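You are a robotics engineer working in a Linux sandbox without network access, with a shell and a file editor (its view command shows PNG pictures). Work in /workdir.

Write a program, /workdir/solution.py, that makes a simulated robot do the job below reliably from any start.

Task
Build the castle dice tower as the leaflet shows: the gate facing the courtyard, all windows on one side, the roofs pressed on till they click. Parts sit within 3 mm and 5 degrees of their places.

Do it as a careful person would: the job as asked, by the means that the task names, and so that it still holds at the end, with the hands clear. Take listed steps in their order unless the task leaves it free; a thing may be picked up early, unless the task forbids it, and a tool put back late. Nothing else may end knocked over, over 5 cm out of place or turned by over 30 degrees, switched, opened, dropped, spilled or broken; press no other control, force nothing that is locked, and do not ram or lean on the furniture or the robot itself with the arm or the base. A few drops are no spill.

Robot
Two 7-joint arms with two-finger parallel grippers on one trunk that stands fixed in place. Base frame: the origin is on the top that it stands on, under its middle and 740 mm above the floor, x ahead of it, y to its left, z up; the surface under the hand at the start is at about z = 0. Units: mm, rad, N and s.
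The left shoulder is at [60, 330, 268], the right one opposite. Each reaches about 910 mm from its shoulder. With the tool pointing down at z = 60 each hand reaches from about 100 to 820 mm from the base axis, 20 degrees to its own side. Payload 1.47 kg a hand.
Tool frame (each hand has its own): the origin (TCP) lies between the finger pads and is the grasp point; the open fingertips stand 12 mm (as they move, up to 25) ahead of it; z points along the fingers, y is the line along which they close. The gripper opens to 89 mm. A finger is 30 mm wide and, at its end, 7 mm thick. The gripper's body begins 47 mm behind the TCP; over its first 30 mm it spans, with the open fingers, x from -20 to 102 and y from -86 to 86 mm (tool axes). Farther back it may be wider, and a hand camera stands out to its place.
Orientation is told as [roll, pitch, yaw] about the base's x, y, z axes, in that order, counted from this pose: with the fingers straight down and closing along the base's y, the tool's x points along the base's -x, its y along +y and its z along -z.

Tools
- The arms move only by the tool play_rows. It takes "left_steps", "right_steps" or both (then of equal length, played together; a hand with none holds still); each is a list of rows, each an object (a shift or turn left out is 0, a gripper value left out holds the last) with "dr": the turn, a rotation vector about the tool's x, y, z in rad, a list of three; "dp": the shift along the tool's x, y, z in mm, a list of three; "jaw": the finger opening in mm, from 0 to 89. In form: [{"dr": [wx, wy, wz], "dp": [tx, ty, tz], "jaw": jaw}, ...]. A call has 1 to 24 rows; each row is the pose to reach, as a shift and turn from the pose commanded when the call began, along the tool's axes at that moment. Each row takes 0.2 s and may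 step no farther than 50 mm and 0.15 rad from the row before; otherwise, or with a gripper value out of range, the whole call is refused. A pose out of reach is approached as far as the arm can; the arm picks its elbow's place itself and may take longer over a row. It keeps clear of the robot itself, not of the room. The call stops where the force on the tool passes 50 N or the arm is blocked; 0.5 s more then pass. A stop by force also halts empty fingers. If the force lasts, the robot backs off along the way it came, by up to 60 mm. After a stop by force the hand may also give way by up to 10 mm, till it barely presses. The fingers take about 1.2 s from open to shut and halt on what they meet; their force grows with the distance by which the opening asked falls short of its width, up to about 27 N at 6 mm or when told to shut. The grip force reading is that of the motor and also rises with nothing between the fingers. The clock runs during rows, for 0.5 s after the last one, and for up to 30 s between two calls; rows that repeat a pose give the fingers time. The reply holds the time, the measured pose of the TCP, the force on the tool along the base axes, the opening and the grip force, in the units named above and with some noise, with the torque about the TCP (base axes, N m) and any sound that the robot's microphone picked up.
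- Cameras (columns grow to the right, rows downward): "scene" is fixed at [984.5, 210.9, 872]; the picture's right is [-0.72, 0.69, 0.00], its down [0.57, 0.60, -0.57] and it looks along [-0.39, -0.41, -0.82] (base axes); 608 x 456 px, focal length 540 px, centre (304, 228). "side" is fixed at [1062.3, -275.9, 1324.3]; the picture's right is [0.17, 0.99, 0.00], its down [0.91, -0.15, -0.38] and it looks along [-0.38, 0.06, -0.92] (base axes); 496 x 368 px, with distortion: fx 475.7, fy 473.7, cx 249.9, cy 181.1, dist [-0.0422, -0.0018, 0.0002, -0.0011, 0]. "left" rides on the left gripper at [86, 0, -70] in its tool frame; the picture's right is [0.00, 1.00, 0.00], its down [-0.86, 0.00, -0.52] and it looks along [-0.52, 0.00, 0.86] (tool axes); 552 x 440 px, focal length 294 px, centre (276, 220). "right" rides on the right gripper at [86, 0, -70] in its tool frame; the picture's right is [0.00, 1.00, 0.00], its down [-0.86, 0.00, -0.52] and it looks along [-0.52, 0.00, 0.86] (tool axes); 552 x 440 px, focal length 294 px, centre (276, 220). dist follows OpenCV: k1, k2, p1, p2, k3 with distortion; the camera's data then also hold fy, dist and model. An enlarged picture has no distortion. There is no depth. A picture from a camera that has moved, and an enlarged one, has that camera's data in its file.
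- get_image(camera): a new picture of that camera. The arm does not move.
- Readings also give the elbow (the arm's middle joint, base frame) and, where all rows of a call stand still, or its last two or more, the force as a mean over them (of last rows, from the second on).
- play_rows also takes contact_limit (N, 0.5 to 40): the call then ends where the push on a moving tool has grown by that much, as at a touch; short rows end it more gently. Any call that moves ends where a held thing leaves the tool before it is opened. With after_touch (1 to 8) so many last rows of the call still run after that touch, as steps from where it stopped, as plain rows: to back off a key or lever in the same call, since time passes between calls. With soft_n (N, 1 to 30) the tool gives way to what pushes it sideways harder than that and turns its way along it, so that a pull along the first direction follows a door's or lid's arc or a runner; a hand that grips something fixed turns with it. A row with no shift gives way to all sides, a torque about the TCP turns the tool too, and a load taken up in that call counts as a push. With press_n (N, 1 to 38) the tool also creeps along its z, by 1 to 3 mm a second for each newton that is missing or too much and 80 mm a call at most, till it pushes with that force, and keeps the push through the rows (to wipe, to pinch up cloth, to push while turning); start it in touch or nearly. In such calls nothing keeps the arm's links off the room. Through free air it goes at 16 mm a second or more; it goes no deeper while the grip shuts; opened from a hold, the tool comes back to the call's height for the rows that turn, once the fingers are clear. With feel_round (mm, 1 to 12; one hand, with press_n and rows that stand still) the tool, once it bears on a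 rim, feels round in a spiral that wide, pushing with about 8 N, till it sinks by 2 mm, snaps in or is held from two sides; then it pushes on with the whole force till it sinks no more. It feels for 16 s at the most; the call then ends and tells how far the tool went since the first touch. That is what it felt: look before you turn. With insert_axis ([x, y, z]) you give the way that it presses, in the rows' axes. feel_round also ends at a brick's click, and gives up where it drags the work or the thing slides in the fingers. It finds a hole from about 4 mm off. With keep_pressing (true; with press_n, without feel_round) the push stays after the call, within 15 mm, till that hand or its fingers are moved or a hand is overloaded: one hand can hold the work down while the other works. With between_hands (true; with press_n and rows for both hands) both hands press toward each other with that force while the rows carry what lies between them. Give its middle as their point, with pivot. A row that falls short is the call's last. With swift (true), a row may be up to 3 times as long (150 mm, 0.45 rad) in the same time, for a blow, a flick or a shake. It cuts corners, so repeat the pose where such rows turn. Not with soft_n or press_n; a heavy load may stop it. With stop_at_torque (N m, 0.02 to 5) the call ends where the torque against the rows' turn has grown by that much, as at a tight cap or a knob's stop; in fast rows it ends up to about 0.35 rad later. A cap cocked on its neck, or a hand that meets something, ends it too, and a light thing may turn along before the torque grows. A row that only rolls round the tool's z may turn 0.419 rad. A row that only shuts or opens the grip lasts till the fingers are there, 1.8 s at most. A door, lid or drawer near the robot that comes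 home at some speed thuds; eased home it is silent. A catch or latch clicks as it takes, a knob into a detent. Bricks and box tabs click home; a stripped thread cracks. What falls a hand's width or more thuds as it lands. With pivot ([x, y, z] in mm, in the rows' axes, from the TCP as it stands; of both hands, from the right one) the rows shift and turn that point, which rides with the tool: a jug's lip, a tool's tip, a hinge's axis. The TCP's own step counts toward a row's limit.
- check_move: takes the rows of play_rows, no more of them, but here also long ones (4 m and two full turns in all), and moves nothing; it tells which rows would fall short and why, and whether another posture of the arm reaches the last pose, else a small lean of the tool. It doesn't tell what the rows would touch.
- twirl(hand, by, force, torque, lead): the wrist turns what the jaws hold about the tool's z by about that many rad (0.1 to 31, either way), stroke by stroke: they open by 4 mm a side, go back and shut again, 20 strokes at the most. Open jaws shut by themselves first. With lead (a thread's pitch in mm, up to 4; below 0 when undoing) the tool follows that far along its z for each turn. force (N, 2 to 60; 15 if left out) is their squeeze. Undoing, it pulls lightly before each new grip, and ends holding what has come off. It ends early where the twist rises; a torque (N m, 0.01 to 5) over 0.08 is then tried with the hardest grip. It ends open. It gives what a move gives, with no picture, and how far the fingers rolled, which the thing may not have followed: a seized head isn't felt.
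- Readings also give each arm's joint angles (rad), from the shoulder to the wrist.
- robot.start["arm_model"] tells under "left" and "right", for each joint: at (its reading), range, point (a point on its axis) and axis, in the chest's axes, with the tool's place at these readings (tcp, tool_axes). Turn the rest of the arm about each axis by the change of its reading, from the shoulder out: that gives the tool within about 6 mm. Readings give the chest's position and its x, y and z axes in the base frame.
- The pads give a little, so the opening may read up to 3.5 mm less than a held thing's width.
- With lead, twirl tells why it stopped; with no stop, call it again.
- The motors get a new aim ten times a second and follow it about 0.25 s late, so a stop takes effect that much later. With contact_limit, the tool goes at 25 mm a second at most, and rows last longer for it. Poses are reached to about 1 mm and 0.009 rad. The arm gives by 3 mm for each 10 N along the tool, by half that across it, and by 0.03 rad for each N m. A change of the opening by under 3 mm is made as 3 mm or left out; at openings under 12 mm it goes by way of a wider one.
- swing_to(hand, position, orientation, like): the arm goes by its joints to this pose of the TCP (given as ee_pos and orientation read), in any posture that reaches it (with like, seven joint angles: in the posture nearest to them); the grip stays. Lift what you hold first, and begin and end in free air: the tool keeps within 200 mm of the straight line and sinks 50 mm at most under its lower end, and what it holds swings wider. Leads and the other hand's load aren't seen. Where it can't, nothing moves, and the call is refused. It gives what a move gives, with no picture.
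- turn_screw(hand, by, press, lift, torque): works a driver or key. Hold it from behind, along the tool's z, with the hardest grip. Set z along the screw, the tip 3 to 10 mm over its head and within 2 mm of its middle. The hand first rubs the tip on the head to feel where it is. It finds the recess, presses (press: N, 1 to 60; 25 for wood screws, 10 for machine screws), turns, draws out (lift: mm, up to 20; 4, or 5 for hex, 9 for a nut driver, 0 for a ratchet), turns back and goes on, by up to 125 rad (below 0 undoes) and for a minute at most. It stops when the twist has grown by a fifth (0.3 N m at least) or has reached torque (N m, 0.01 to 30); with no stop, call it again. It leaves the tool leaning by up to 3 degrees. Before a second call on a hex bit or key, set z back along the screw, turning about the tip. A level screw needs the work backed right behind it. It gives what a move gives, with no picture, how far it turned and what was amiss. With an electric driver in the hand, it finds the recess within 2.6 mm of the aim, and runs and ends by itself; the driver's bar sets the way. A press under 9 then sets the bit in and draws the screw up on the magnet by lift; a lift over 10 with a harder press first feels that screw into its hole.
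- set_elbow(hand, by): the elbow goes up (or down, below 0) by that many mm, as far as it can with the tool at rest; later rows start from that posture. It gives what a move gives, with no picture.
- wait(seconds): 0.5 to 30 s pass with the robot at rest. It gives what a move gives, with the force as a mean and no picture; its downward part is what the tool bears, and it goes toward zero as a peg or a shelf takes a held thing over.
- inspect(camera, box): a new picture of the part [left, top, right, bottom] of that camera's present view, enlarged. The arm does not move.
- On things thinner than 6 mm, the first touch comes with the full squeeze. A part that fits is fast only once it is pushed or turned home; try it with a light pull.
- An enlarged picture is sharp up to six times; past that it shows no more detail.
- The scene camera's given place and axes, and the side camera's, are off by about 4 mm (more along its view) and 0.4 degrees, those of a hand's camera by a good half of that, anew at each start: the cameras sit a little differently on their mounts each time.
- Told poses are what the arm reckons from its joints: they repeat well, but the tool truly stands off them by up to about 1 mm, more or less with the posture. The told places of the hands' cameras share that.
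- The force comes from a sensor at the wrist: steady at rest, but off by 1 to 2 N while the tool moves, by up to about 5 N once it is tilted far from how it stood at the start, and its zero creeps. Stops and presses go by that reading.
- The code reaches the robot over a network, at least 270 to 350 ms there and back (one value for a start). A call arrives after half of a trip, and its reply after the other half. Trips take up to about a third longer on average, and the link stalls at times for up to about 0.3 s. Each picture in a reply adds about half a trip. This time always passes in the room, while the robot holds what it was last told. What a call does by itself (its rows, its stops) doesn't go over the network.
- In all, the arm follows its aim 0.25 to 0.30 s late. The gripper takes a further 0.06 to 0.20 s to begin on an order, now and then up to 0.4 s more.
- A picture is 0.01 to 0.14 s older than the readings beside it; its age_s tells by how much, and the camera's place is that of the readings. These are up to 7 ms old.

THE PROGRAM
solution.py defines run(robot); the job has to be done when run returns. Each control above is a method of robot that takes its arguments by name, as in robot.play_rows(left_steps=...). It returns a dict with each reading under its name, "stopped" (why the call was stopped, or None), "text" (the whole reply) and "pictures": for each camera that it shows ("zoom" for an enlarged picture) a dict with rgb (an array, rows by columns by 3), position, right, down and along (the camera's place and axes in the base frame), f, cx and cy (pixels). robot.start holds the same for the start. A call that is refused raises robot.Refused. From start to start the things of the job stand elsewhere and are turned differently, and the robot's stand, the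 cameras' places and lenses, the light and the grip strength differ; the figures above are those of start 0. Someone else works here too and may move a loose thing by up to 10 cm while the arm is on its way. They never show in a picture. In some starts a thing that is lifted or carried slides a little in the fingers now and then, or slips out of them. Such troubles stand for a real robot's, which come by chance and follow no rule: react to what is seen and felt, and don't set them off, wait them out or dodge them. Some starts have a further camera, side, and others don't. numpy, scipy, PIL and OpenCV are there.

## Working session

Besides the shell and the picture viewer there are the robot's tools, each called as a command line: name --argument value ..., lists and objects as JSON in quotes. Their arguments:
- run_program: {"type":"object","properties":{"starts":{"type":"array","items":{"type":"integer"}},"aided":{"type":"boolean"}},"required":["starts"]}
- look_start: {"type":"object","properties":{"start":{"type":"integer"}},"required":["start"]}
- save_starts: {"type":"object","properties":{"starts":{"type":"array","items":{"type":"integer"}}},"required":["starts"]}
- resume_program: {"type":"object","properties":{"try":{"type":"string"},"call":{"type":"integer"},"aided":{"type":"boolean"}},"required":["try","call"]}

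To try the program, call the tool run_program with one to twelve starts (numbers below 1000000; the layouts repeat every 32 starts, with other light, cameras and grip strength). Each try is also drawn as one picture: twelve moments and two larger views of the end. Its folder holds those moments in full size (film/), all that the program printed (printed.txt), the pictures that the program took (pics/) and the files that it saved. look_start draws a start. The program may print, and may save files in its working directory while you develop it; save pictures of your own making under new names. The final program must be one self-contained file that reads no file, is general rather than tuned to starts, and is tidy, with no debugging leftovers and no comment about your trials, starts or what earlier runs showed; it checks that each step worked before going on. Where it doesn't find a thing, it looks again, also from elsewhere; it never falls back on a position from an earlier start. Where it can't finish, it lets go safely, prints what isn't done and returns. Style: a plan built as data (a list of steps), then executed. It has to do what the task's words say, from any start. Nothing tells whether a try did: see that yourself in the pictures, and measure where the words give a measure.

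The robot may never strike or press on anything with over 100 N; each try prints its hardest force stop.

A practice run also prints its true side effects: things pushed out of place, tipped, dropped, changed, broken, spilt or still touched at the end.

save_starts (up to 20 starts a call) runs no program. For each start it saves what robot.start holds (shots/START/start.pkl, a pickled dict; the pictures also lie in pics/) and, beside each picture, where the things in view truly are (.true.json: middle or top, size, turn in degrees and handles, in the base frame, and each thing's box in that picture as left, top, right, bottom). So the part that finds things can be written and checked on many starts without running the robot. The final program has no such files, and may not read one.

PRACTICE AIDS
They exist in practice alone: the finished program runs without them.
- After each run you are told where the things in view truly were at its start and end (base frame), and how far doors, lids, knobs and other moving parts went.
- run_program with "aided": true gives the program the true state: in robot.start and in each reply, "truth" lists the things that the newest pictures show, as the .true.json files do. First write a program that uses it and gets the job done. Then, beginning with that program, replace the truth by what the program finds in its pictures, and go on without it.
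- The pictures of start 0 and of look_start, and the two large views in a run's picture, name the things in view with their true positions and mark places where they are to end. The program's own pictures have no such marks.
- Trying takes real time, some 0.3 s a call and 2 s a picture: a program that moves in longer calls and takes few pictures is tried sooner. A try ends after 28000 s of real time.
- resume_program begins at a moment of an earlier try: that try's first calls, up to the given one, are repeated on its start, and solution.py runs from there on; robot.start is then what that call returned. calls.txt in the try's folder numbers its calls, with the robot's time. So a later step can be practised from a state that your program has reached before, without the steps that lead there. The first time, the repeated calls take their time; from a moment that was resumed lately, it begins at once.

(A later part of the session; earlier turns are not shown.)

run_program --starts '[2,3,51,36]'

```text
start 2: the program ran to its end; ended at 677 s after 281 calls; force stops 0; side effects: none; picture: runs/025_start2/film.png
truly, at the start (base frame, mm): castle courtyard middle [519.0, -167.0, 7.0], turned 155.0 degrees; grey gatehouse middle [491.0, -446.0, 34.0], turned 94.0 degrees; beige storey middle [620.0, -557.0, 28.0], turned 94.0 degrees; purple storey middle [610.0, -437.0, 28.0], turned 94.0 degrees; battlement crown middle [500.0, -566.0, 24.0], turned 94.0 degrees; long rampart middle [650.0, 50.0, 21.0], turned 90.0 degrees; long rampart middle [595.0, 50.0, 21.0], turned 90.0 degrees; short rampart middle [650.0, 170.0, 21.0], turned 180.0 degrees; corner pillar middle [465.0, 0.0, 26.0], turned 90.0 degrees; red pennant middle [465.0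, 125.0, 30.0], turned 90.0 degrees; corner pillar middle [465.0, 55.0, 26.0], turned 90.0 degrees; yellow pennant middle [465.0, 190.0, 30.0], turned 90.0 degrees; blue turret roof middle [533.0, 5.0, 17.0], turned 90.0 degrees; blue turret roof middle [559.0, 73.0, 11.0], turned 76.0 degrees; blue turret roof middle [533.0, 115.0, 17.0], turned 90.0 degrees; blue turret roof middle [533.0, 170.0, 17.0], turned 90.0 degrees
truly, at the end (base frame, mm): castle courtyard middle [519.0, -167.0, 7.0], turned 155.0 degrees; grey gatehouse middle [491.0, -446.0, 34.0], turned 94.0 degrees; beige storey middle [620.0, -557.0, 28.0], turned 94.0 degrees; purple storey middle [610.0, -437.0, 28.0], turned 94.0 degrees; battlement crown middle [500.0, -566.0, 24.0], turned 94.0 degrees; long rampart middle [649.0, 50.0, 21.0], turned 90.0 degrees; long rampart middle [594.0, 50.0, 21.0], turned 90.0 degrees; short rampart middle [658.0, 189.0, 13.0], turned -180.0 degrees; corner pillar middle [460.0, -101.0, 30.0], turned -25.0 degrees; red pennant middle [464.0, 126.0, 30.0], turned 90.0 degrees; corner pillar middle [430.0, -166.0, 30.0], turned -25.0 degrees; yellow pennant middle [464.0, 191.0, 29.0], turned 90.0 degrees; blue turret roof middle [533.0, 5.0, 17.0], turned 90.0 degrees; blue turret roof middle [557.0, 74.0, 11.0], turned 100.0 degrees; blue turret roof middle [532.0, 115.0, 17.0], turned 90.0 degrees; blue turret roof middle [532.0, 170.0, 17.0], turned 90.0 degrees
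fetch: the pillar slipped out of the fingers
fetch: the pillar slipped out of the fingers
fetch: the short rampart slipped out of the fingers
fetch: the short rampart is not where it was
fetch: the fingers did not get hold of the short rampart
fetch: the fingers did not get hold of the short rampart
fetch: the fingers did not get hold of the short rampart
fetch: the fingers did not get hold of the short rampart
fetch: the fingers did not get hold of the short rampart
fetch: the fingers did not get hold of the short rampart
Not done: fetch short rampart, fetch long rampart, fetch red pennant, turn red pennant, fetch yellow pennant, turn yellow pennant
peak MB 318 cpu 218

start 3: the program ran to its end; ended at 713 s after 329 calls; force stops 0; side effects: none; picture: runs/025_start3/film.png
truly, at the start (base frame, mm): castle courtyard middle [520.0, -181.0, 7.0], turned -140.0 degrees; grey gatehouse middle [488.0, -425.0, 34.0], turned 88.0 degrees; beige storey middle [605.0, -549.0, 28.0], turned 88.0 degrees; purple storey middle [608.0, -429.0, 28.0], turned 88.0 degrees; battlement crown middle [485.0, -545.0, 24.0], turned 88.0 degrees; long rampart middle [644.0, 48.0, 21.0], turned 88.0 degrees; long rampart middle [589.0, 50.0, 21.0], turned 88.0 degrees; short rampart middle [647.0, 168.0, 21.0], turned 178.0 degrees; corner pillar middle [458.0, 3.0, 26.0], turned 88.0 degrees; red pennant middle [461.0, 129.0, 30.0], turned 88.0 degrees; corner pillar middle [459.0, 58.0, 26.0], turned 88.0 degrees; yellow pennant middle [463.0, 194.0, 30.0], turned 88.0 degrees; blue turret roof middle [526.0, 6.0, 17.0], turned 88.0 degrees; blue turret roof middle [527.0, 61.0, 17.0], turned 88.0 degrees; blue turret roof middle [514.0, 103.0, 11.0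], turned 93.0 degrees; blue turret roof middle [531.0, 171.0, 17.0], turned 88.0 degrees
truly, at the end (base frame, mm): castle courtyard middle [520.0, -181.0, 7.0], turned -140.0 degrees; grey gatehouse middle [488.0, -425.0, 34.0], turned 88.0 degrees; beige storey middle [605.0, -549.0, 28.0], turned 88.0 degrees; purple storey middle [608.0, -429.0, 28.0], turned 88.0 degrees; battlement crown middle [485.0, -545.0, 24.0], turned 88.0 degrees; long rampart middle [529.0, -221.0, 25.0], turned 40.0 degrees; long rampart middle [576.0, 61.0, 7.0], turned 89.0 degrees; short rampart middle [458.0, -233.0, 25.0], turned -140.0 degrees; corner pillar middle [481.0, -261.0, 30.0], turned 40.0 degrees; red pennant middle [481.0, 138.0, 29.0], turned 90.0 degrees; corner pillar middle [434.0, -206.0, 30.0], turned -50.0 degrees; yellow pennant middle [481.0, 203.0, 29.0], turned 90.0 degrees; blue turret roof middle [547.0, 17.0, 17.0], turned 89.0 degrees; blue turret roof middle [548.0, 72.0, 17.0], turned 89.0 degrees; blue turret roof middle [533.0, 113.0, 11.0], turned 119.0 degrees; blue turret roof middle [548.0, 181.0, 17.0], turned 90.0 degrees
fetch: the pillar slipped out of the fingers
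fetch: the pillar slipped out of the fingers
fetch: the short rampart slipped out of the fingers
fetch: the long rampart slipped out of the fingers
fetch: the long rampart slipped out of the fingers
fetch: no grip suited the long rampart where it lay
fetch: no grip suited the long rampart where it lay
fetch: no grip suited the long rampart where it lay
fetch: no grip suited the long rampart where it lay
fetch: no grip suited the long rampart where it lay
fetch: no grip suited the long rampart where it lay
Not done: fetch long rampart, fetch red pennant, turn red pennant, fetch yellow pennant, turn yellow pennant
peak MB 367 cpu 131

start 51: the program ran to its end; ended at 896 s after 409 calls; force stops 0; side effects: none; picture: runs/025_start51/film.png
truly, at the start (base frame, mm): castle courtyard middle [470.0, 9.0, 7.0], turned -135.0 degrees; grey gatehouse middle [554.0, -223.0, 34.0], turned 136.0 degrees; beige storey middle [723.0, -220.0, 28.0], turned 136.0 degrees; purple storey middle [637.0, -137.0, 28.0], turned 136.0 degrees; battlement crown middle [640.0, -307.0, 24.0], turned 136.0 degrees; long rampart middle [354.0, 212.0, 21.0], turned 135.0 degrees; long rampart middle [315.0, 173.0, 21.0], turned 135.0 degrees; short rampart middle [269.0, 297.0, 21.0], turned -135.0 degrees; corner pillar middle [258.0, 46.0, 26.0], turned 135.0 degrees; red pennant middle [169.0, 135.0, 30.0], turned 135.0 degrees; corner pillar middle [219.0, 85.0, 26.0], turned 135.0 degrees; yellow pennant middle [123.0, 181.0, 30.0], turned 135.0 degrees; blue turret roof middle [303.0, 98.0, 17.0], turned 135.0 degrees; blue turret roof middle [292.0, 152.0, 11.0], turned 146.0 degrees; blue turret roof middle [248.0, 171.0, 11.0], turned -118.0 degrees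; blue turret roof middle [186.0, 214.0, 17.0], turned 135.0 degrees
truly, at the end (base frame, mm): castle courtyard middle [470.0, 9.0, 7.0], turned -135.0 degrees; grey gatehouse middle [554.0, -223.0, 34.0], turned 136.0 degrees; beige storey middle [723.0, -220.0, 28.0], turned 136.0 degrees; purple storey middle [637.0, -137.0, 28.0], turned 136.0 degrees; battlement crown middle [640.0, -307.0, 24.0], turned 136.0 degrees; long rampart middle [483.0, -30.0, 25.0], turned -135.0 degrees; long rampart middle [432.0, 21.0, 25.0], turned -135.0 degrees; short rampart middle [413.0, -48.0, 25.0], turned 45.0 degrees; corner pillar middle [388.0, -23.0, 30.0], turned 135.0 degrees; red pennant middle [380.0, -31.0, 64.0], turned -135.0 degrees; corner pillar middle [438.0, -73.0, 30.0], turned 135.0 degrees; yellow pennant middle [82.0, 184.0, 10.0], turned -93.0 degrees; blue turret roof middle [302.0, 98.0, 17.0], turned 135.0 degrees; blue turret roof middle [292.0, 154.0, 11.0], turned 123.0 degrees; blue turret roof middle [246.0, 172.0, 11.0], turned -142.0 degrees; blue turret roof middle [185.0, 214.0, 17.0], turned 135.0 degrees
fetch: the pillar slipped out of the fingers
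fetch: the pillar slipped out of the fingers
fetch: the short rampart slipped out of the fingers
fetch: the long rampart slipped out of the fingers
fetch: the long rampart slipped out of the fingers
fetch: the red pennant slipped out of the fingers
fetch: the yellow pennant slipped out of the fingers
fetch: no hand reaches it with its fingertips
fetch: no hand reaches it with its fingertips
fetch: the yellow pennant cannot be found
fetch: the yellow pennant cannot be found
fetch: no hand reaches it with its fingertips
fetch: no hand reaches it with its fingertips
fetch: no hand reaches it with its fingertips
Not done: fetch yellow pennant, turn yellow pennant
peak MB 402 cpu 232

start 36: the program ran to its end; ended at 1129 s after 453 calls; force stops 0; side effects: none; picture: runs/025_start36/film.png
truly, at the start (base frame, mm): castle courtyard middle [587.0, -203.0, 7.0], turned -86.0 degrees; grey gatehouse middle [485.0, -433.0, 34.0], turned 90.0 degrees; beige storey middle [606.0, -552.0, 28.0], turned 90.0 degrees; purple storey middle [605.0, -432.0, 28.0], turned 90.0 degrees; battlement crown middle [486.0, -553.0, 24.0], turned 90.0 degrees; long rampart middle [650.0, 50.0, 21.0], turned 90.0 degrees; long rampart middle [595.0, 50.0, 21.0], turned 90.0 degrees; short rampart middle [650.0, 170.0, 21.0], turned 180.0 degrees; corner pillar middle [465.0, 0.0, 26.0], turned 90.0 degrees; red pennant middle [465.0, 125.0, 30.0], turned 90.0 degrees; corner pillar middle [465.0, 55.0, 26.0], turned 90.0 degrees; yellow pennant middle [465.0, 190.0, 30.0], turned 90.0 degrees; blue turret roof middle [533.0, 5.0, 17.0], turned 90.0 degrees; blue turret roof middle [529.0, 68.0, 11.0], turned -70.0 degrees; blue turret roof middle [604.0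, 137.0, 11.0], turned 90.0 degrees; blue turret roof middle [533.0, 170.0, 17.0], turned 90.0 degrees
truly, at the end (base frame, mm): castle courtyard middle [587.0, -203.0, 7.0], turned -86.0 degrees; grey gatehouse middle [485.0, -433.0, 34.0], turned 90.0 degrees; beige storey middle [606.0, -552.0, 28.0], turned 90.0 degrees; purple storey middle [605.0, -432.0, 28.0], turned 90.0 degrees; battlement crown middle [486.0, -553.0, 24.0], turned 90.0 degrees; long rampart middle [624.0, -220.0, 25.0], turned -86.0 degrees; long rampart middle [633.0, 55.0, 7.0], turned 91.0 degrees; short rampart middle [593.0, -284.0, 25.0], turned -86.0 degrees; corner pillar middle [557.0, -286.0, 30.0], turned -86.0 degrees; red pennant middle [478.0, 118.0, 29.0], turned 89.0 degrees; corner pillar middle [629.0, -281.0, 30.0], turned 4.0 degrees; yellow pennant middle [478.0, 183.0, 29.0], turned 88.0 degrees; blue turret roof middle [549.0, -3.0, 17.0], turned 89.0 degrees; blue turret roof middle [561.0, 46.0, 11.0], turned 79.0 degrees; blue turret roof middle [618.0, 130.0, 11.0], turned 66.0 degrees; blue turret roof middle [544.0, 162.0, 17.0], turned 90.0 degrees
fetch: the pillar slipped out of the fingers
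fetch: the pillar slipped out of the fingers
fetch: no grip suited the pillar where it lay
fetch: no grip suited the pillar where it lay
fetch: the short rampart slipped out of the fingers
fetch: no grip suited the short rampart where it lay
fetch: no grip suited the short rampart where it lay
fetch: no grip suited the short rampart where it lay
fetch: the long rampart slipped out of the fingers
fetch: the long rampart slipped out of the fingers
fetch: no hand reaches it with its fingertips
fetch: the fingers did not get hold of the long rampart
fetch: no grip suited the long rampart where it lay
fetch: no grip suited the long rampart where it lay
fetch: no grip suited the long rampart where it lay
fetch: no grip suited the long rampart where it lay
Not done: fetch long rampart, fetch red pennant, turn red pennant, fetch yellow pennant, turn yellow pennant
peak MB 346 cpu 326
```

```bash
cd /workdir && wc -l src/* && cat dev/mk.sh && cat dev/drop.py && cat tmp/xa.py tmp/xb.py && ls runs | tail -20
```

```text
    89 src/a_head.py
   368 src/b_shapes.py
   427 src/c_vision.py
   245 src/d_arm.py
   219 src/e_planner.py
   267 src/f_table.py
   468 src/g_builder.py
  2083 total
#!/bin/bash
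cd /workdir; if [ "$1" = final ]; then cat src/*.py > solution.py; else cat src/*.py dev/hook.py $1 > solution.py; fi
python -c "import solution" && python -m pyflakes solution.py 2>/dev/null | head

# ---- practice: let parts fall after the lift, to exercise the recovery
_take = Builder.take


def _dropping(table, thing, way):
    _take(table, thing, way)
    if thing.kind in _DROPS and thing.seat is None and not any(a.load for a in table.arms if a is not way.arm):
        _DROPS.remove(thing.kind)
        arm = way.arm
        arm.glide(shifted(arm.tool, np.r_[np.random.uniform(-2, 2, 2), np.random.uniform(35, 55)]))
        arm.jaw(arm.opening + 10)


Builder.take = _dropping

# ---- practice: let parts fall after the lift, to exercise the recovery
_take = Builder.take


def _dropping(table, thing, way):
    _take(table, thing, way)
    if thing.kind in _DROPS and thing.seat is None and not any(a.load for a in table.arms if a is not way.arm):
        _DROPS.remove(thing.kind)
        arm = way.arm
        arm.glide(shifted(arm.tool, np.r_[np.random.uniform(-2, 2, 2), np.random.uniform(35, 55)]))
        arm.jaw(arm.opening + 10)


Builder.take = _dropping
_DROPS = ['pillar', 'pillar', 'short rampart', 'long rampart', 'long rampart', 'red pennant', 'yellow pennant']
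PLAN[:] = [s for s in PLAN if s.kind not in ('gatehouse', 'beige storey', 'purple storey', 'crown', 'roof')]

# ---- practice: let parts fall after the lift, to exercise the recovery
_take = Builder.take


def _dropping(table, thing, way):
    _take(table, thing, way)
    if thing.kind in _DROPS and thing.seat is None and not any(a.load for a in table.arms if a is not way.arm):
        _DROPS.remove(thing.kind)
        arm = way.arm
        arm.glide(shifted(arm.tool, np.r_[np.random.uniform(-2, 2, 2), np.random.uniform(35, 55)]))
        arm.jaw(arm.opening + 10)


Builder.take = _dropping
_DROPS = ['gatehouse', 'beige storey', 'purple storey', 'crown', 'roof', 'roof', 'roof']
PLAN[:] = [s for s in PLAN if s.kind in ('gatehouse', 'beige storey', 'purple storey', 'crown', 'roof', 'castle')]
023_start33
023_start36
023_start46
023_start49
023_start51
023_start57
023_start60
023_start62
024_start33
024_start46
024_start49
024_start51
024_start57
024_start60
024_start65
024_start68
025_start2
025_start3
025_start36
025_start51
```

```bash
cd /workdir && cat src/a_head.py src/b_shapes.py
```

```text
"""Builds the castle dice tower of the leaflet with two arms and their cameras.

Units are mm, rad and N. Poses are 4 x 4 matrices in the base frame. A part's own frame has
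its origin under its middle and z up; x runs along a rampart, toward the gate, along a flag,
and on the courtyard from the tower to the pillars. Windows lie on the -y side.
"""
from collections import Counter
from dataclasses import dataclass, replace
from functools import cached_property, lru_cache, partial, wraps
from itertools import product

import cv2
import numpy as np
from numpy.linalg import inv, norm
from scipy.spatial import ConvexHull
from scipy.spatial.distance import cdist
from scipy.spatial.transform import Rotation

DEG = np.pi / 180
UP = np.array([0.0, 0.0, 1.0])


class Trouble(Exception):
    """A step did not work out."""


# ------------------------------------------------------------------ poses

def frame(xyz=(0, 0, 0), yaw=0.0, pitch=0.0, roll=0.0):
    pose = np.eye(4)
    pose[:3, :3] = Rotation.from_euler("xyz", [roll, pitch, yaw]).as_matrix()
    pose[:3, 3] = xyz
    return pose


def from_vector(v):
    """The pose of a shift v[:3] and a rotation vector v[3:]."""
    pose = np.eye(4)
    pose[:3, :3] = Rotation.from_rotvec(v[3:]).as_matrix()
    pose[:3, 3] = v[:3]
    return pose


def axes_pose(position, axes):
    """The pose with these x, y and z axes."""
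    return from_vector(np.r_[position, Rotation.from_matrix(np.transpose(axes)).as_rotvec()])


def to_vector(pose):
    return np.r_[pose[:3, 3], Rotation.from_matrix(pose[:3, :3]).as_rotvec()]


def apply(pose, points):
    return np.asarray(points, float) @ pose[:3, :3].T + pose[:3, 3]


def shifted(pose, by):
    """The pose moved along the base axes."""
    pose = pose.copy()
    pose[:3, 3] += by
    return pose


def heading(pose):
    return np.arctan2(pose[1, 0], pose[0, 0])


def roll_pitch_yaw(pose):
    yaw = heading(pose)
    rest = frame(yaw=-yaw) @ pose
    return np.array([np.arctan2(-rest[1, 2], rest[1, 1]), np.arctan2(-rest[2, 0], rest[0, 0]), yaw])


def lean(pose):
    """The angle between the pose's z and the vertical."""
    return np.arccos(np.clip(pose[2, 2], -1, 1))


def angle_between(a, b):
    return norm(to_vector(inv(a) @ b)[3:])


def apart(a, b):
    """The level distance between two poses."""
    return norm(a[:2, 3] - b[:2, 3])


DOWN = np.diag([-1.0, 1.0, -1.0, 1.0])  # the tool at orientation [0, 0, 0]


# ------------------------------------------------------------------ models of the things

class Shape:
    """Convex solids, with the edges that a camera can see on them."""

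    def __init__(self, colour=None, turns=1, lying=()):
        self.colour = colour
        self.turns = turns  # how often its edges look the same in a full turn; 0 for a round thing
        self.rests = [np.eye(4)] + [frame(pitch=p * DEG, roll=r * DEG) for p, r in lying]
        self.steady = self.rests[:2]  # the ways in which it may be set down
        self.solids, self.edges, self.flanks, self.pinches, self.nips = [], [], [], [], []
        self.painted = self.solids  # the solids that bear its colour
        self.ramp = self.window = self.holder = self.marks = None
        self.sway = 0.0  # how far it may lean where it stands
        self.period = 0.0  # the step at which its edges repeat along x
        self.sketches = {}

    def outline(self, points, closed=True):
        points = [np.array(p, float) for p in points]
        self.edges += zip(points, points[1:] + points[:1] if closed else points[1:])

    def rectangle(self, x0, x1, y0, y1, z):
        self.outline([(x0, y0, z), (x1, y0, z), (x1, y1, z), (x0, y1, z)])

    def uprights(self, x0, x1, y0, y1, z0, z1):
        for x, y in product((x0, x1), (y0, y1)):
            self.outline([(x, y, z0), (x, y, z1)], closed=False)

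    def block(self, x0, x1, y0, y1, z0, z1):
        self.solids.append(np.array(list(product((x0, x1), (y0, y1), (z0, z1))), float))

    def box(self, x0, x1, y0, y1, z0, z1, rims=None):
        self.block(x0, x1, y0, y1, z0, z1)
        self.uprights(x0, x1, y0, y1, z0, z1)
        for z in (z0, z1) if rims is None else rims:
            self.rectangle(x0, x1, y0, y1, z)

    @staticmethod
    def circle(x, y, z, radius, count=20):
        angles = np.arange(count) * 2 * np.pi / count
        return np.c_[x + radius * np.cos(angles), y + radius * np.sin(angles), np.full(count, z)]

    def ring(self, x, y, z, radius):
        count = int(np.clip(4 * radius, 10, 32))
        self.outline(self.circle(x, y, z, radius * (1 + (np.pi / count) ** 2 / 3), count))

    def cone(self, x, y, z0, r0, z1, r1):
        self.solids.append(np.r_[self.circle(x, y, z0, r0), self.circle(x, y, z1, r1)])
        self.flanks.append((x, y, z0, r0, z1, r1))

    def pinch(self, point, yaw, width, depths, offsets=(0, -5, 5, -9, 9), cost=0.0):
        """A place to take it by, across y turned by `yaw`; the fingertips go one of the depths past the point."""
        self.pinches.append((frame(point, yaw * DEG), width, depths, offsets, cost))

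    def nip(self, point, yaw, width, cost=0.0):
        """A place to take it by its edges when it lies flat; from a cost of 2 on, it leaves no room for a second hand."""
        self.nips += [(frame(point) @ inv(rest) @ frame(yaw=yaw * DEG), width, cost) for rest in self.rests[1:]]

    @cached_property
    def corners(self):
        return np.concatenate(self.solids)

    @cached_property
    def middle(self):
        return (self.corners.min(0) + self.corners.max(0)) / 2

    @cached_property
    def radius(self):
        return norm(self.corners - self.middle, axis=1).max()

    @cached_property
    def planes(self):
        """For each solid, its faces as rows [normal, offset]; inside is below zero."""
        return [np.unique(ConvexHull(s).equations.round(4), axis=0) for s in self.solids]

    @cached_property
    def planted(self):
        """The part as it shows when it stands in its holder."""
        shape = Shape(self.colour)
        shape.solids, shape.edges = self.solids + self.holder.solids, self.edges + self.holder.edges
        shape.flanks = self.flanks
        return shape

    def looks(self, pose):
        return self.planted if self.holder and lean(pose) < 0.2 else self

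    def stood(self, pose, level):
        """The pose raised or lowered till the thing touches the level."""
        return shifted(pose, (level - apply(pose, self.corners)[:, 2].min()) * UP)

    def farthest(self, one, other):
        """How far any corner moves between two poses."""
        return norm(apply(one, self.corners) - apply(other, self.corners), axis=1).max()

    def surroundings(self, pose, margin):
        corners = apply(pose, self.corners)
        return np.concatenate([corners + step for step in margin * np.r_[np.eye(3)[:2], -np.eye(3)[:2]]])

    def hides(self, points, eye):
        hidden = np.zeros(len(points), bool)
        for planes in self.planes:
            depth = -(points @ planes[:, :3].T + planes[:, 3]) - 0.06
            rate = (eye - points) @ planes[:, :3].T + 1e-9
            enter = np.where(rate < 0, depth / rate, 0).max(1)
            leave = np.where(rate > 0, depth / rate, 1).min(1)
            hidden |= np.maximum(enter, 0) < np.minimum(leave, 1)
        return hidden

    def distance(self, points):
        """A lower bound on the distance of the points from the thing."""
        return np.min([(points @ p[:, :3].T + p[:, 3]).max(-1) for p in self.planes], axis=0)

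    def samples(self, eye, spacing):
        """Points on the edges and outlines that show from the eye, and their directions."""
        lines = list(self.edges)
        for x, y, z0, r0, z1, r1 in self.flanks:
            dx, dy, dz = eye - (x, y, z0)
            cosine = (r0 - dz * (r0 - r1) / (z1 - z0)) / max(np.hypot(dx, dy), 1e-6)
            if abs(cosine) < 1:
                for a in np.arctan2(dy, dx) + np.array([1, -1]) * np.arccos(cosine):
                    lines.append([(x + r * np.cos(a), y + r * np.sin(a), z) for r, z in ((r0, z0), (r1, z1))])
        lines = np.array(lines, float)
        spans = lines[:, 1] - lines[:, 0]
        lengths = norm(spans, axis=1)
        counts = np.maximum(1, np.round(lengths / spacing)).astype(int)
        which = np.repeat(np.arange(len(lines)), counts)
        along = np.concatenate([(np.arange(n) + 0.5) / n for n in counts])
        points = lines[which, 0] + spans[which] * along[:, None]
        seen = ~self.hides(points, eye)
        return points[seen], (spans / lengths[:, None])[which][seen]

    def sketch(self, eye):
        """Some sixty samples as they show from about the eye's direction."""
        direction = tuple(np.round(6 * (eye - self.middle) / norm(eye - self.middle)))
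        if direction not in self.sketches:
            points, directions = self.samples(self.middle + 60 * np.array(direction), self.radius / 10)
            some = np.linspace(0, len(points) - 1, min(60, len(points))).astype(int)
            self.sketches[direction] = points[some], directions[some]
        return self.sketches[direction]


SOCKET_DEPTH = 6.0  # how far a part goes into the courtyard or the storey under it
COURT_TOP = 14.0
TRAY_FLOOR = 4.0
TOWER_X, PILLAR_X, RAMPART_X, SIDE_Y = -64.0, 81.0, 19.0, 36.0
PEG_XY, TURRET_TOP = 22.0, 33.6


def courtyard_shape():
    shape = Shape("felt")
    shape.block(-100, 100, -50, 50, 0, COURT_TOP)
    shape.rectangle(-100, 100, -50, 50, COURT_TOP)
    shape.rectangle(-34, 70, -31, 31, COURT_TOP + 0.2)
    holes = [(TOWER_X, 0, 24.85, 24.85), (PILLAR_X, 0, 2.58, 23.2)]
    for y in (-SIDE_Y, SIDE_Y):
        holes += [(RAMPART_X, y, 48.25, 2.58), (PILLAR_X, y, 9.18, 9.18)]
    for x, y, a, b in holes:
        shape.rectangle(x - a, x + a, y - b, y + b, COURT_TOP)
    shape.painted = [np.array(list(product((-34, 70), (-31, 31), (COURT_TOP,))), float)]
    return shape


def storey_shape(colour, height, ramp):
    """`ramp` gives x and z of the two ends of the green ramp inside."""
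    shape = Shape(colour, turns=4, lying=[(90, 0), (180, 0)])
    shape.box(-27.83, 27.83, -27.83, 27.83, SOCKET_DEPTH, height)
    shape.block(-24.5, 24.5, -24.5, 24.5, 0, SOCKET_DEPTH)
    for half, z in ((24.98, height), (24.5, 0)):
        shape.rectangle(-half, half, -half, half, z)
    walls = Shape()
    for a, b in ((-28, -25), (25, 28)):
        walls.block(a, b, -28, 28, SOCKET_DEPTH, height)
        walls.block(-28, 28, a, b, SOCKET_DEPTH, height)
    shape.painted = walls.solids
    shape.ramp = np.array(ramp, float)
    shape.pinch((0, 0, height - 9), 90, 56, (9,))
    shape.pinch((0, 0, height - 7), 0, 56, (6,), cost=0.8)
    shape.window = np.array(list(product((-4, 0, 4), (-28.5,), height - np.array([19, 23, 27]))))
    return shape


def crown_shape():
    shape = Shape("stone", turns=4, lying=[(90, 0), (180, 0)])
    wall = Shape()
    inner, outer = 25.09, 27.87
    wall.block(-PEG_XY, PEG_XY, inner, outer, SOCKET_DEPTH, 22)
    wall.box(-4.92, 4.92, inner, outer, 22, 27.93, rims=[27.93])
    wall.outline([(-16, outer, SOCKET_DEPTH), (16, outer, SOCKET_DEPTH)], closed=False)
    for y, side in product((inner, outer), (-1, 1)):
        wall.outline([(5 * side, y, 22), (15 * side, y, 22)], closed=False)
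    for k in range(4):
        turn = frame(yaw=k * np.pi / 2)
        shape.solids += [apply(turn, s) for s in wall.solids]
        shape.edges += [apply(turn, e) for e in wall.edges]
        x, y, _ = apply(turn, (PEG_XY, PEG_XY, 0))
        shape.cone(x, y, SOCKET_DEPTH, 7.8, TURRET_TOP, 7.8)
        shape.cone(x, y, TURRET_TOP, 4, 39.04, 4)
        for z, radius in ((TURRET_TOP, 7.8), (39.04, 4), (40.06, 3)):
            shape.ring(x, y, z, radius)
    shape.painted = list(shape.solids)
    shape.block(-24.5, 24.5, -24.5, 24.5, 0, SOCKET_DEPTH)
    shape.pinch((0, 0, 16), 0, 56, (7,), offsets=(0,))
    return shape


def pillar_shape():
    shape = Shape("stone", turns=4, lying=[(87.8, 0), (180, 0)])
    shape.box(-8.8, 8.8, -8.8, 8.8, 0.15, 29.85, rims=[0.15])
    shape.box(-9.98, 9.98, -9.98, 9.98, 29.85, 44)
    shape.rectangle(-2.67, 2.67, -2.67, 2.67, 44)
    shape.pinch((0, 0, 37), 0, 20, (7, 4))
    return shape


def rampart_shape(half, merlons):
    shape = Shape("tan", turns=2, lying=[(0, 90)])
    merlon, sill, face = 9.85, 28.25, 2.43
    shape.box(-half, half, -face, face, 0, sill, rims=[0])
    shape.period = (2 * half - merlon) / (merlons - 1)
    for k in range(merlons):
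        x = k * shape.period - half
        shape.box(x, x + merlon, -face, face, sill, 34, rims=[34])
        if k:
            shape.rectangle(x - shape.period + merlon, x, -face, face, sill)
    shape.pinch((0, 0, 24), 0, 4.5, (6,))
    for x in np.linspace(-1, 1, 7) * (half - 10):
        shape.nip((x, 0, 17), 0, 34, cost=0.0 if abs(x) > 35 else 2 + abs(x) / 50)
    for z in (17, 11, 23) if half < 35 else ():
        shape.nip((0, 0, z), 90, 2 * half, cost=abs(z - 17) / 12)
    shape.holder = Shape()
    shape.holder.block(-half - 3.8, half + 3.8, -5.2, 5.2, 0, 6)
    return shape


def roof_shape():
    shape = Shape("blue", turns=0, lying=[(116.8, 0)])
    profile = [(0, 9.92), (0.52, 10.42), (8.02, 10.42), (25.93, 1.21)]
    for low, high in zip(profile, profile[1:]):
        shape.cone(0, 0, *low, *high)
    for z, radius in profile + [(0, 4.66)]:
        shape.ring(0, 0, z, radius)
    shape.pinch((0, 0, 4.5), 0, 21, (2.5, 4), offsets=(0, -2, 2))
    return shape


def pennant_shape(colour):
    shape = Shape(colour, lying=[(0, 90), (0, -90)])
    shape.cone(0, 0, 0.8, 2.39, 51, 2.39)
    shape.solids.append(np.r_[shape.circle(0, 0, 0, 1.5), shape.circle(0, 0, 52, 1.5)])
    for z, radius in ((0.8, 2.39), (51, 2.39), (52, 1.5)):
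        shape.ring(0, 0, z, radius)
    flag = [(2, 33.1), (21.87, 36.7), (21.87, 46.37), (2, 49.67)]
    sides = [[(x, y, z) for x, z in flag] for y in (-1.36, 1.36)]
    shape.solids.append(np.concatenate(sides))
    for side in sides:
        shape.outline(side, closed=False)
    for k in (1, 2):
        shape.outline([side[k] for side in sides], closed=False)
    shape.sway, shape.steady, shape.rests[0] = 0.04, shape.rests[1:], frame(pitch=0.05)
    shape.pinch((5, 0, 43), 0, 4.7, (7,), offsets=(0, -5, 5))
    for z, cost in ((11, 0.0), (6, 0.3), (15, 0.3)):
        shape.nip((0, 0, z), 90, 4.7, cost)
    shape.nip((9.8, 0, 42), 90, 24.3, cost=2.5)
    shape.holder = Shape()
    shape.holder.cone(0, 0, 0, 6.8, 13, 6.8)
    shape.holder.ring(0, 0, 13, 2.39)
    return shape


def tray_shape(colour):
    shape = Shape(colour, turns=2)
    for a, b in ((-132, -128), (128, 132)):
        shape.block(-145, 145, a, b, 0, 10)
        shape.block(a + np.sign(a) * 13, b + np.sign(a) * 13, -132, 132, 0, 10)
    shape.block(-145, 145, -132, 132, 0, TRAY_FLOOR - 0.5)
    for side in (-1, 1):
        shape.outline([(-130, 131 * side, 10), (130, 131 * side, 10)], closed=False)
        shape.outline([(144 * side, -117, 10), (144 * side, 117, 10)], closed=False)
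    return shape


def leaflet_shape(ridge, back, printed):
    """A tent whose front rises from the y axis to the ridge (x, z), and whose back comes down at x = `back`."""
    def front(across, up):
        return np.array([(v * ridge[0], u, v * ridge[1]) for u, v in product(across, np.divide(up, norm(ridge)))])

    shape, across, length = Shape(), np.linspace(-200, 200, 9), norm(ridge)
    shape.solids.append(np.r_[front((-211, 211), (0, length)), [(back, u, 0) for u in (-211, 211)]])
    paper = np.r_[front(across, np.linspace(100, length - 12, 4)), front(across[:5], (8, 45)), front(across[5:], (5,))]
    shape.marks = [
        ("paper", 1.0, paper),
        ("paper", -0.5, front((-223, 223), np.linspace(20, length - 12, 6))),
        ("dark", 0.7, front((70, 100, 155, 185), (20, 73))) if printed else ("mat", -0.2, paper),
        ("mat", 0.7, np.array([(10, u, 0) for u in across])),
    ]
    return shape


def headroom_shape():
    """The room that anything on the table may take up."""
    shape = Shape()
    shape.block(200, 900, -900, 900, 0, 265)
    return shape


def stand_shape():
    """The feet of the arms, and the post between them."""
    shape = Shape()
    shape.block(-300, 70, -60, 60, 0, 110)
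    shape.block(-300, 25, -30, 30, 0, 900)
    for y in (-330, 330):
        shape.cone(60, y, 0, 70, 190, 70)
    return shape


def column_shape():
    """The room that a parked arm takes up over its foot."""
    shape = Shape()
    shape.cone(0, 0, 0, 78, 215, 78)
    shape.cone(0, 0, 215, 123, 620, 123)
    return shape


def fingertip(opening):
    """How far the fingers reach past the TCP; they swing on links of 55 mm."""
    return np.sqrt(55 ** 2 - (opening / 2 - 9) ** 2) - 30.04


@lru_cache(None)
def fingers_shape(opening):
    """The fingers and knuckles, in the tool's frame."""
    shape, y, z = Shape(), opening / 2, fingertip(opening)
    for side in (-1, 1):
        shape.block(-16, 16, side * y, side * (y + 7), z - 39, z)
        shape.block(-10, 10, side * y, side * (y + 14), z - 50, z - 12)
        shape.block(-19, 19, side * (y + 3), side * (y + 32), -75, z - 39)
    return shape


def pads_shape(opening):
    """The sharp edges of the finger pads, in the tool's frame."""
    shape, y, z = Shape(), opening / 2, fingertip(opening)
    shape.block(-1, 1, -1, 1, -1, 1)
    lines = [[(-10, y, z - 0.55), (10, y, z - 0.55)], [(-9, y, z - 37.74), (9, y, z - 37.74)],
             [(16, y + 6.83, z - 11), (16, y + 6.83, z - 2)]]
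    lines += [[(x, y, z - 32), (x, y, z - 5)] for x in (-14.53, 14.53)]
    lines += [[(16, y + 3, z - back), (16, y + 6.2, z - back)] for back in (1.73, 39.1)]
    shape.edges = [np.array(line) * (1, side, 1) for line in lines for side in (-1, 1)]
    return shape


SHAPES = {
    "courtyard": courtyard_shape(),
    "pillar": pillar_shape(),
    "long rampart": rampart_shape(47.75, 6),
    "short rampart": rampart_shape(22.87, 3),
    "gatehouse": storey_shape("stone", 60, [(-25, 50.7), (21, 7.5)]),
    "beige storey": storey_shape("tan", 48, [(-1.8, 17), (25, 38.5)]),
    "purple storey": storey_shape("purple", 48, [(-25, 38.5), (1.8, 17)]),
    "crown": crown_shape(),
    "roof": roof_shape(),
    "red pennant": pennant_shape("red"),
    "yellow pennant": pennant_shape("yellow"),
    "orange tray": tray_shape("orange"),
    "white tray": tray_shape("white"),
}
LEAFLETS = [leaflet_shape((-151, 262), -300, printed=True), leaflet_shape((-42, 170), -265, printed=False)]
```

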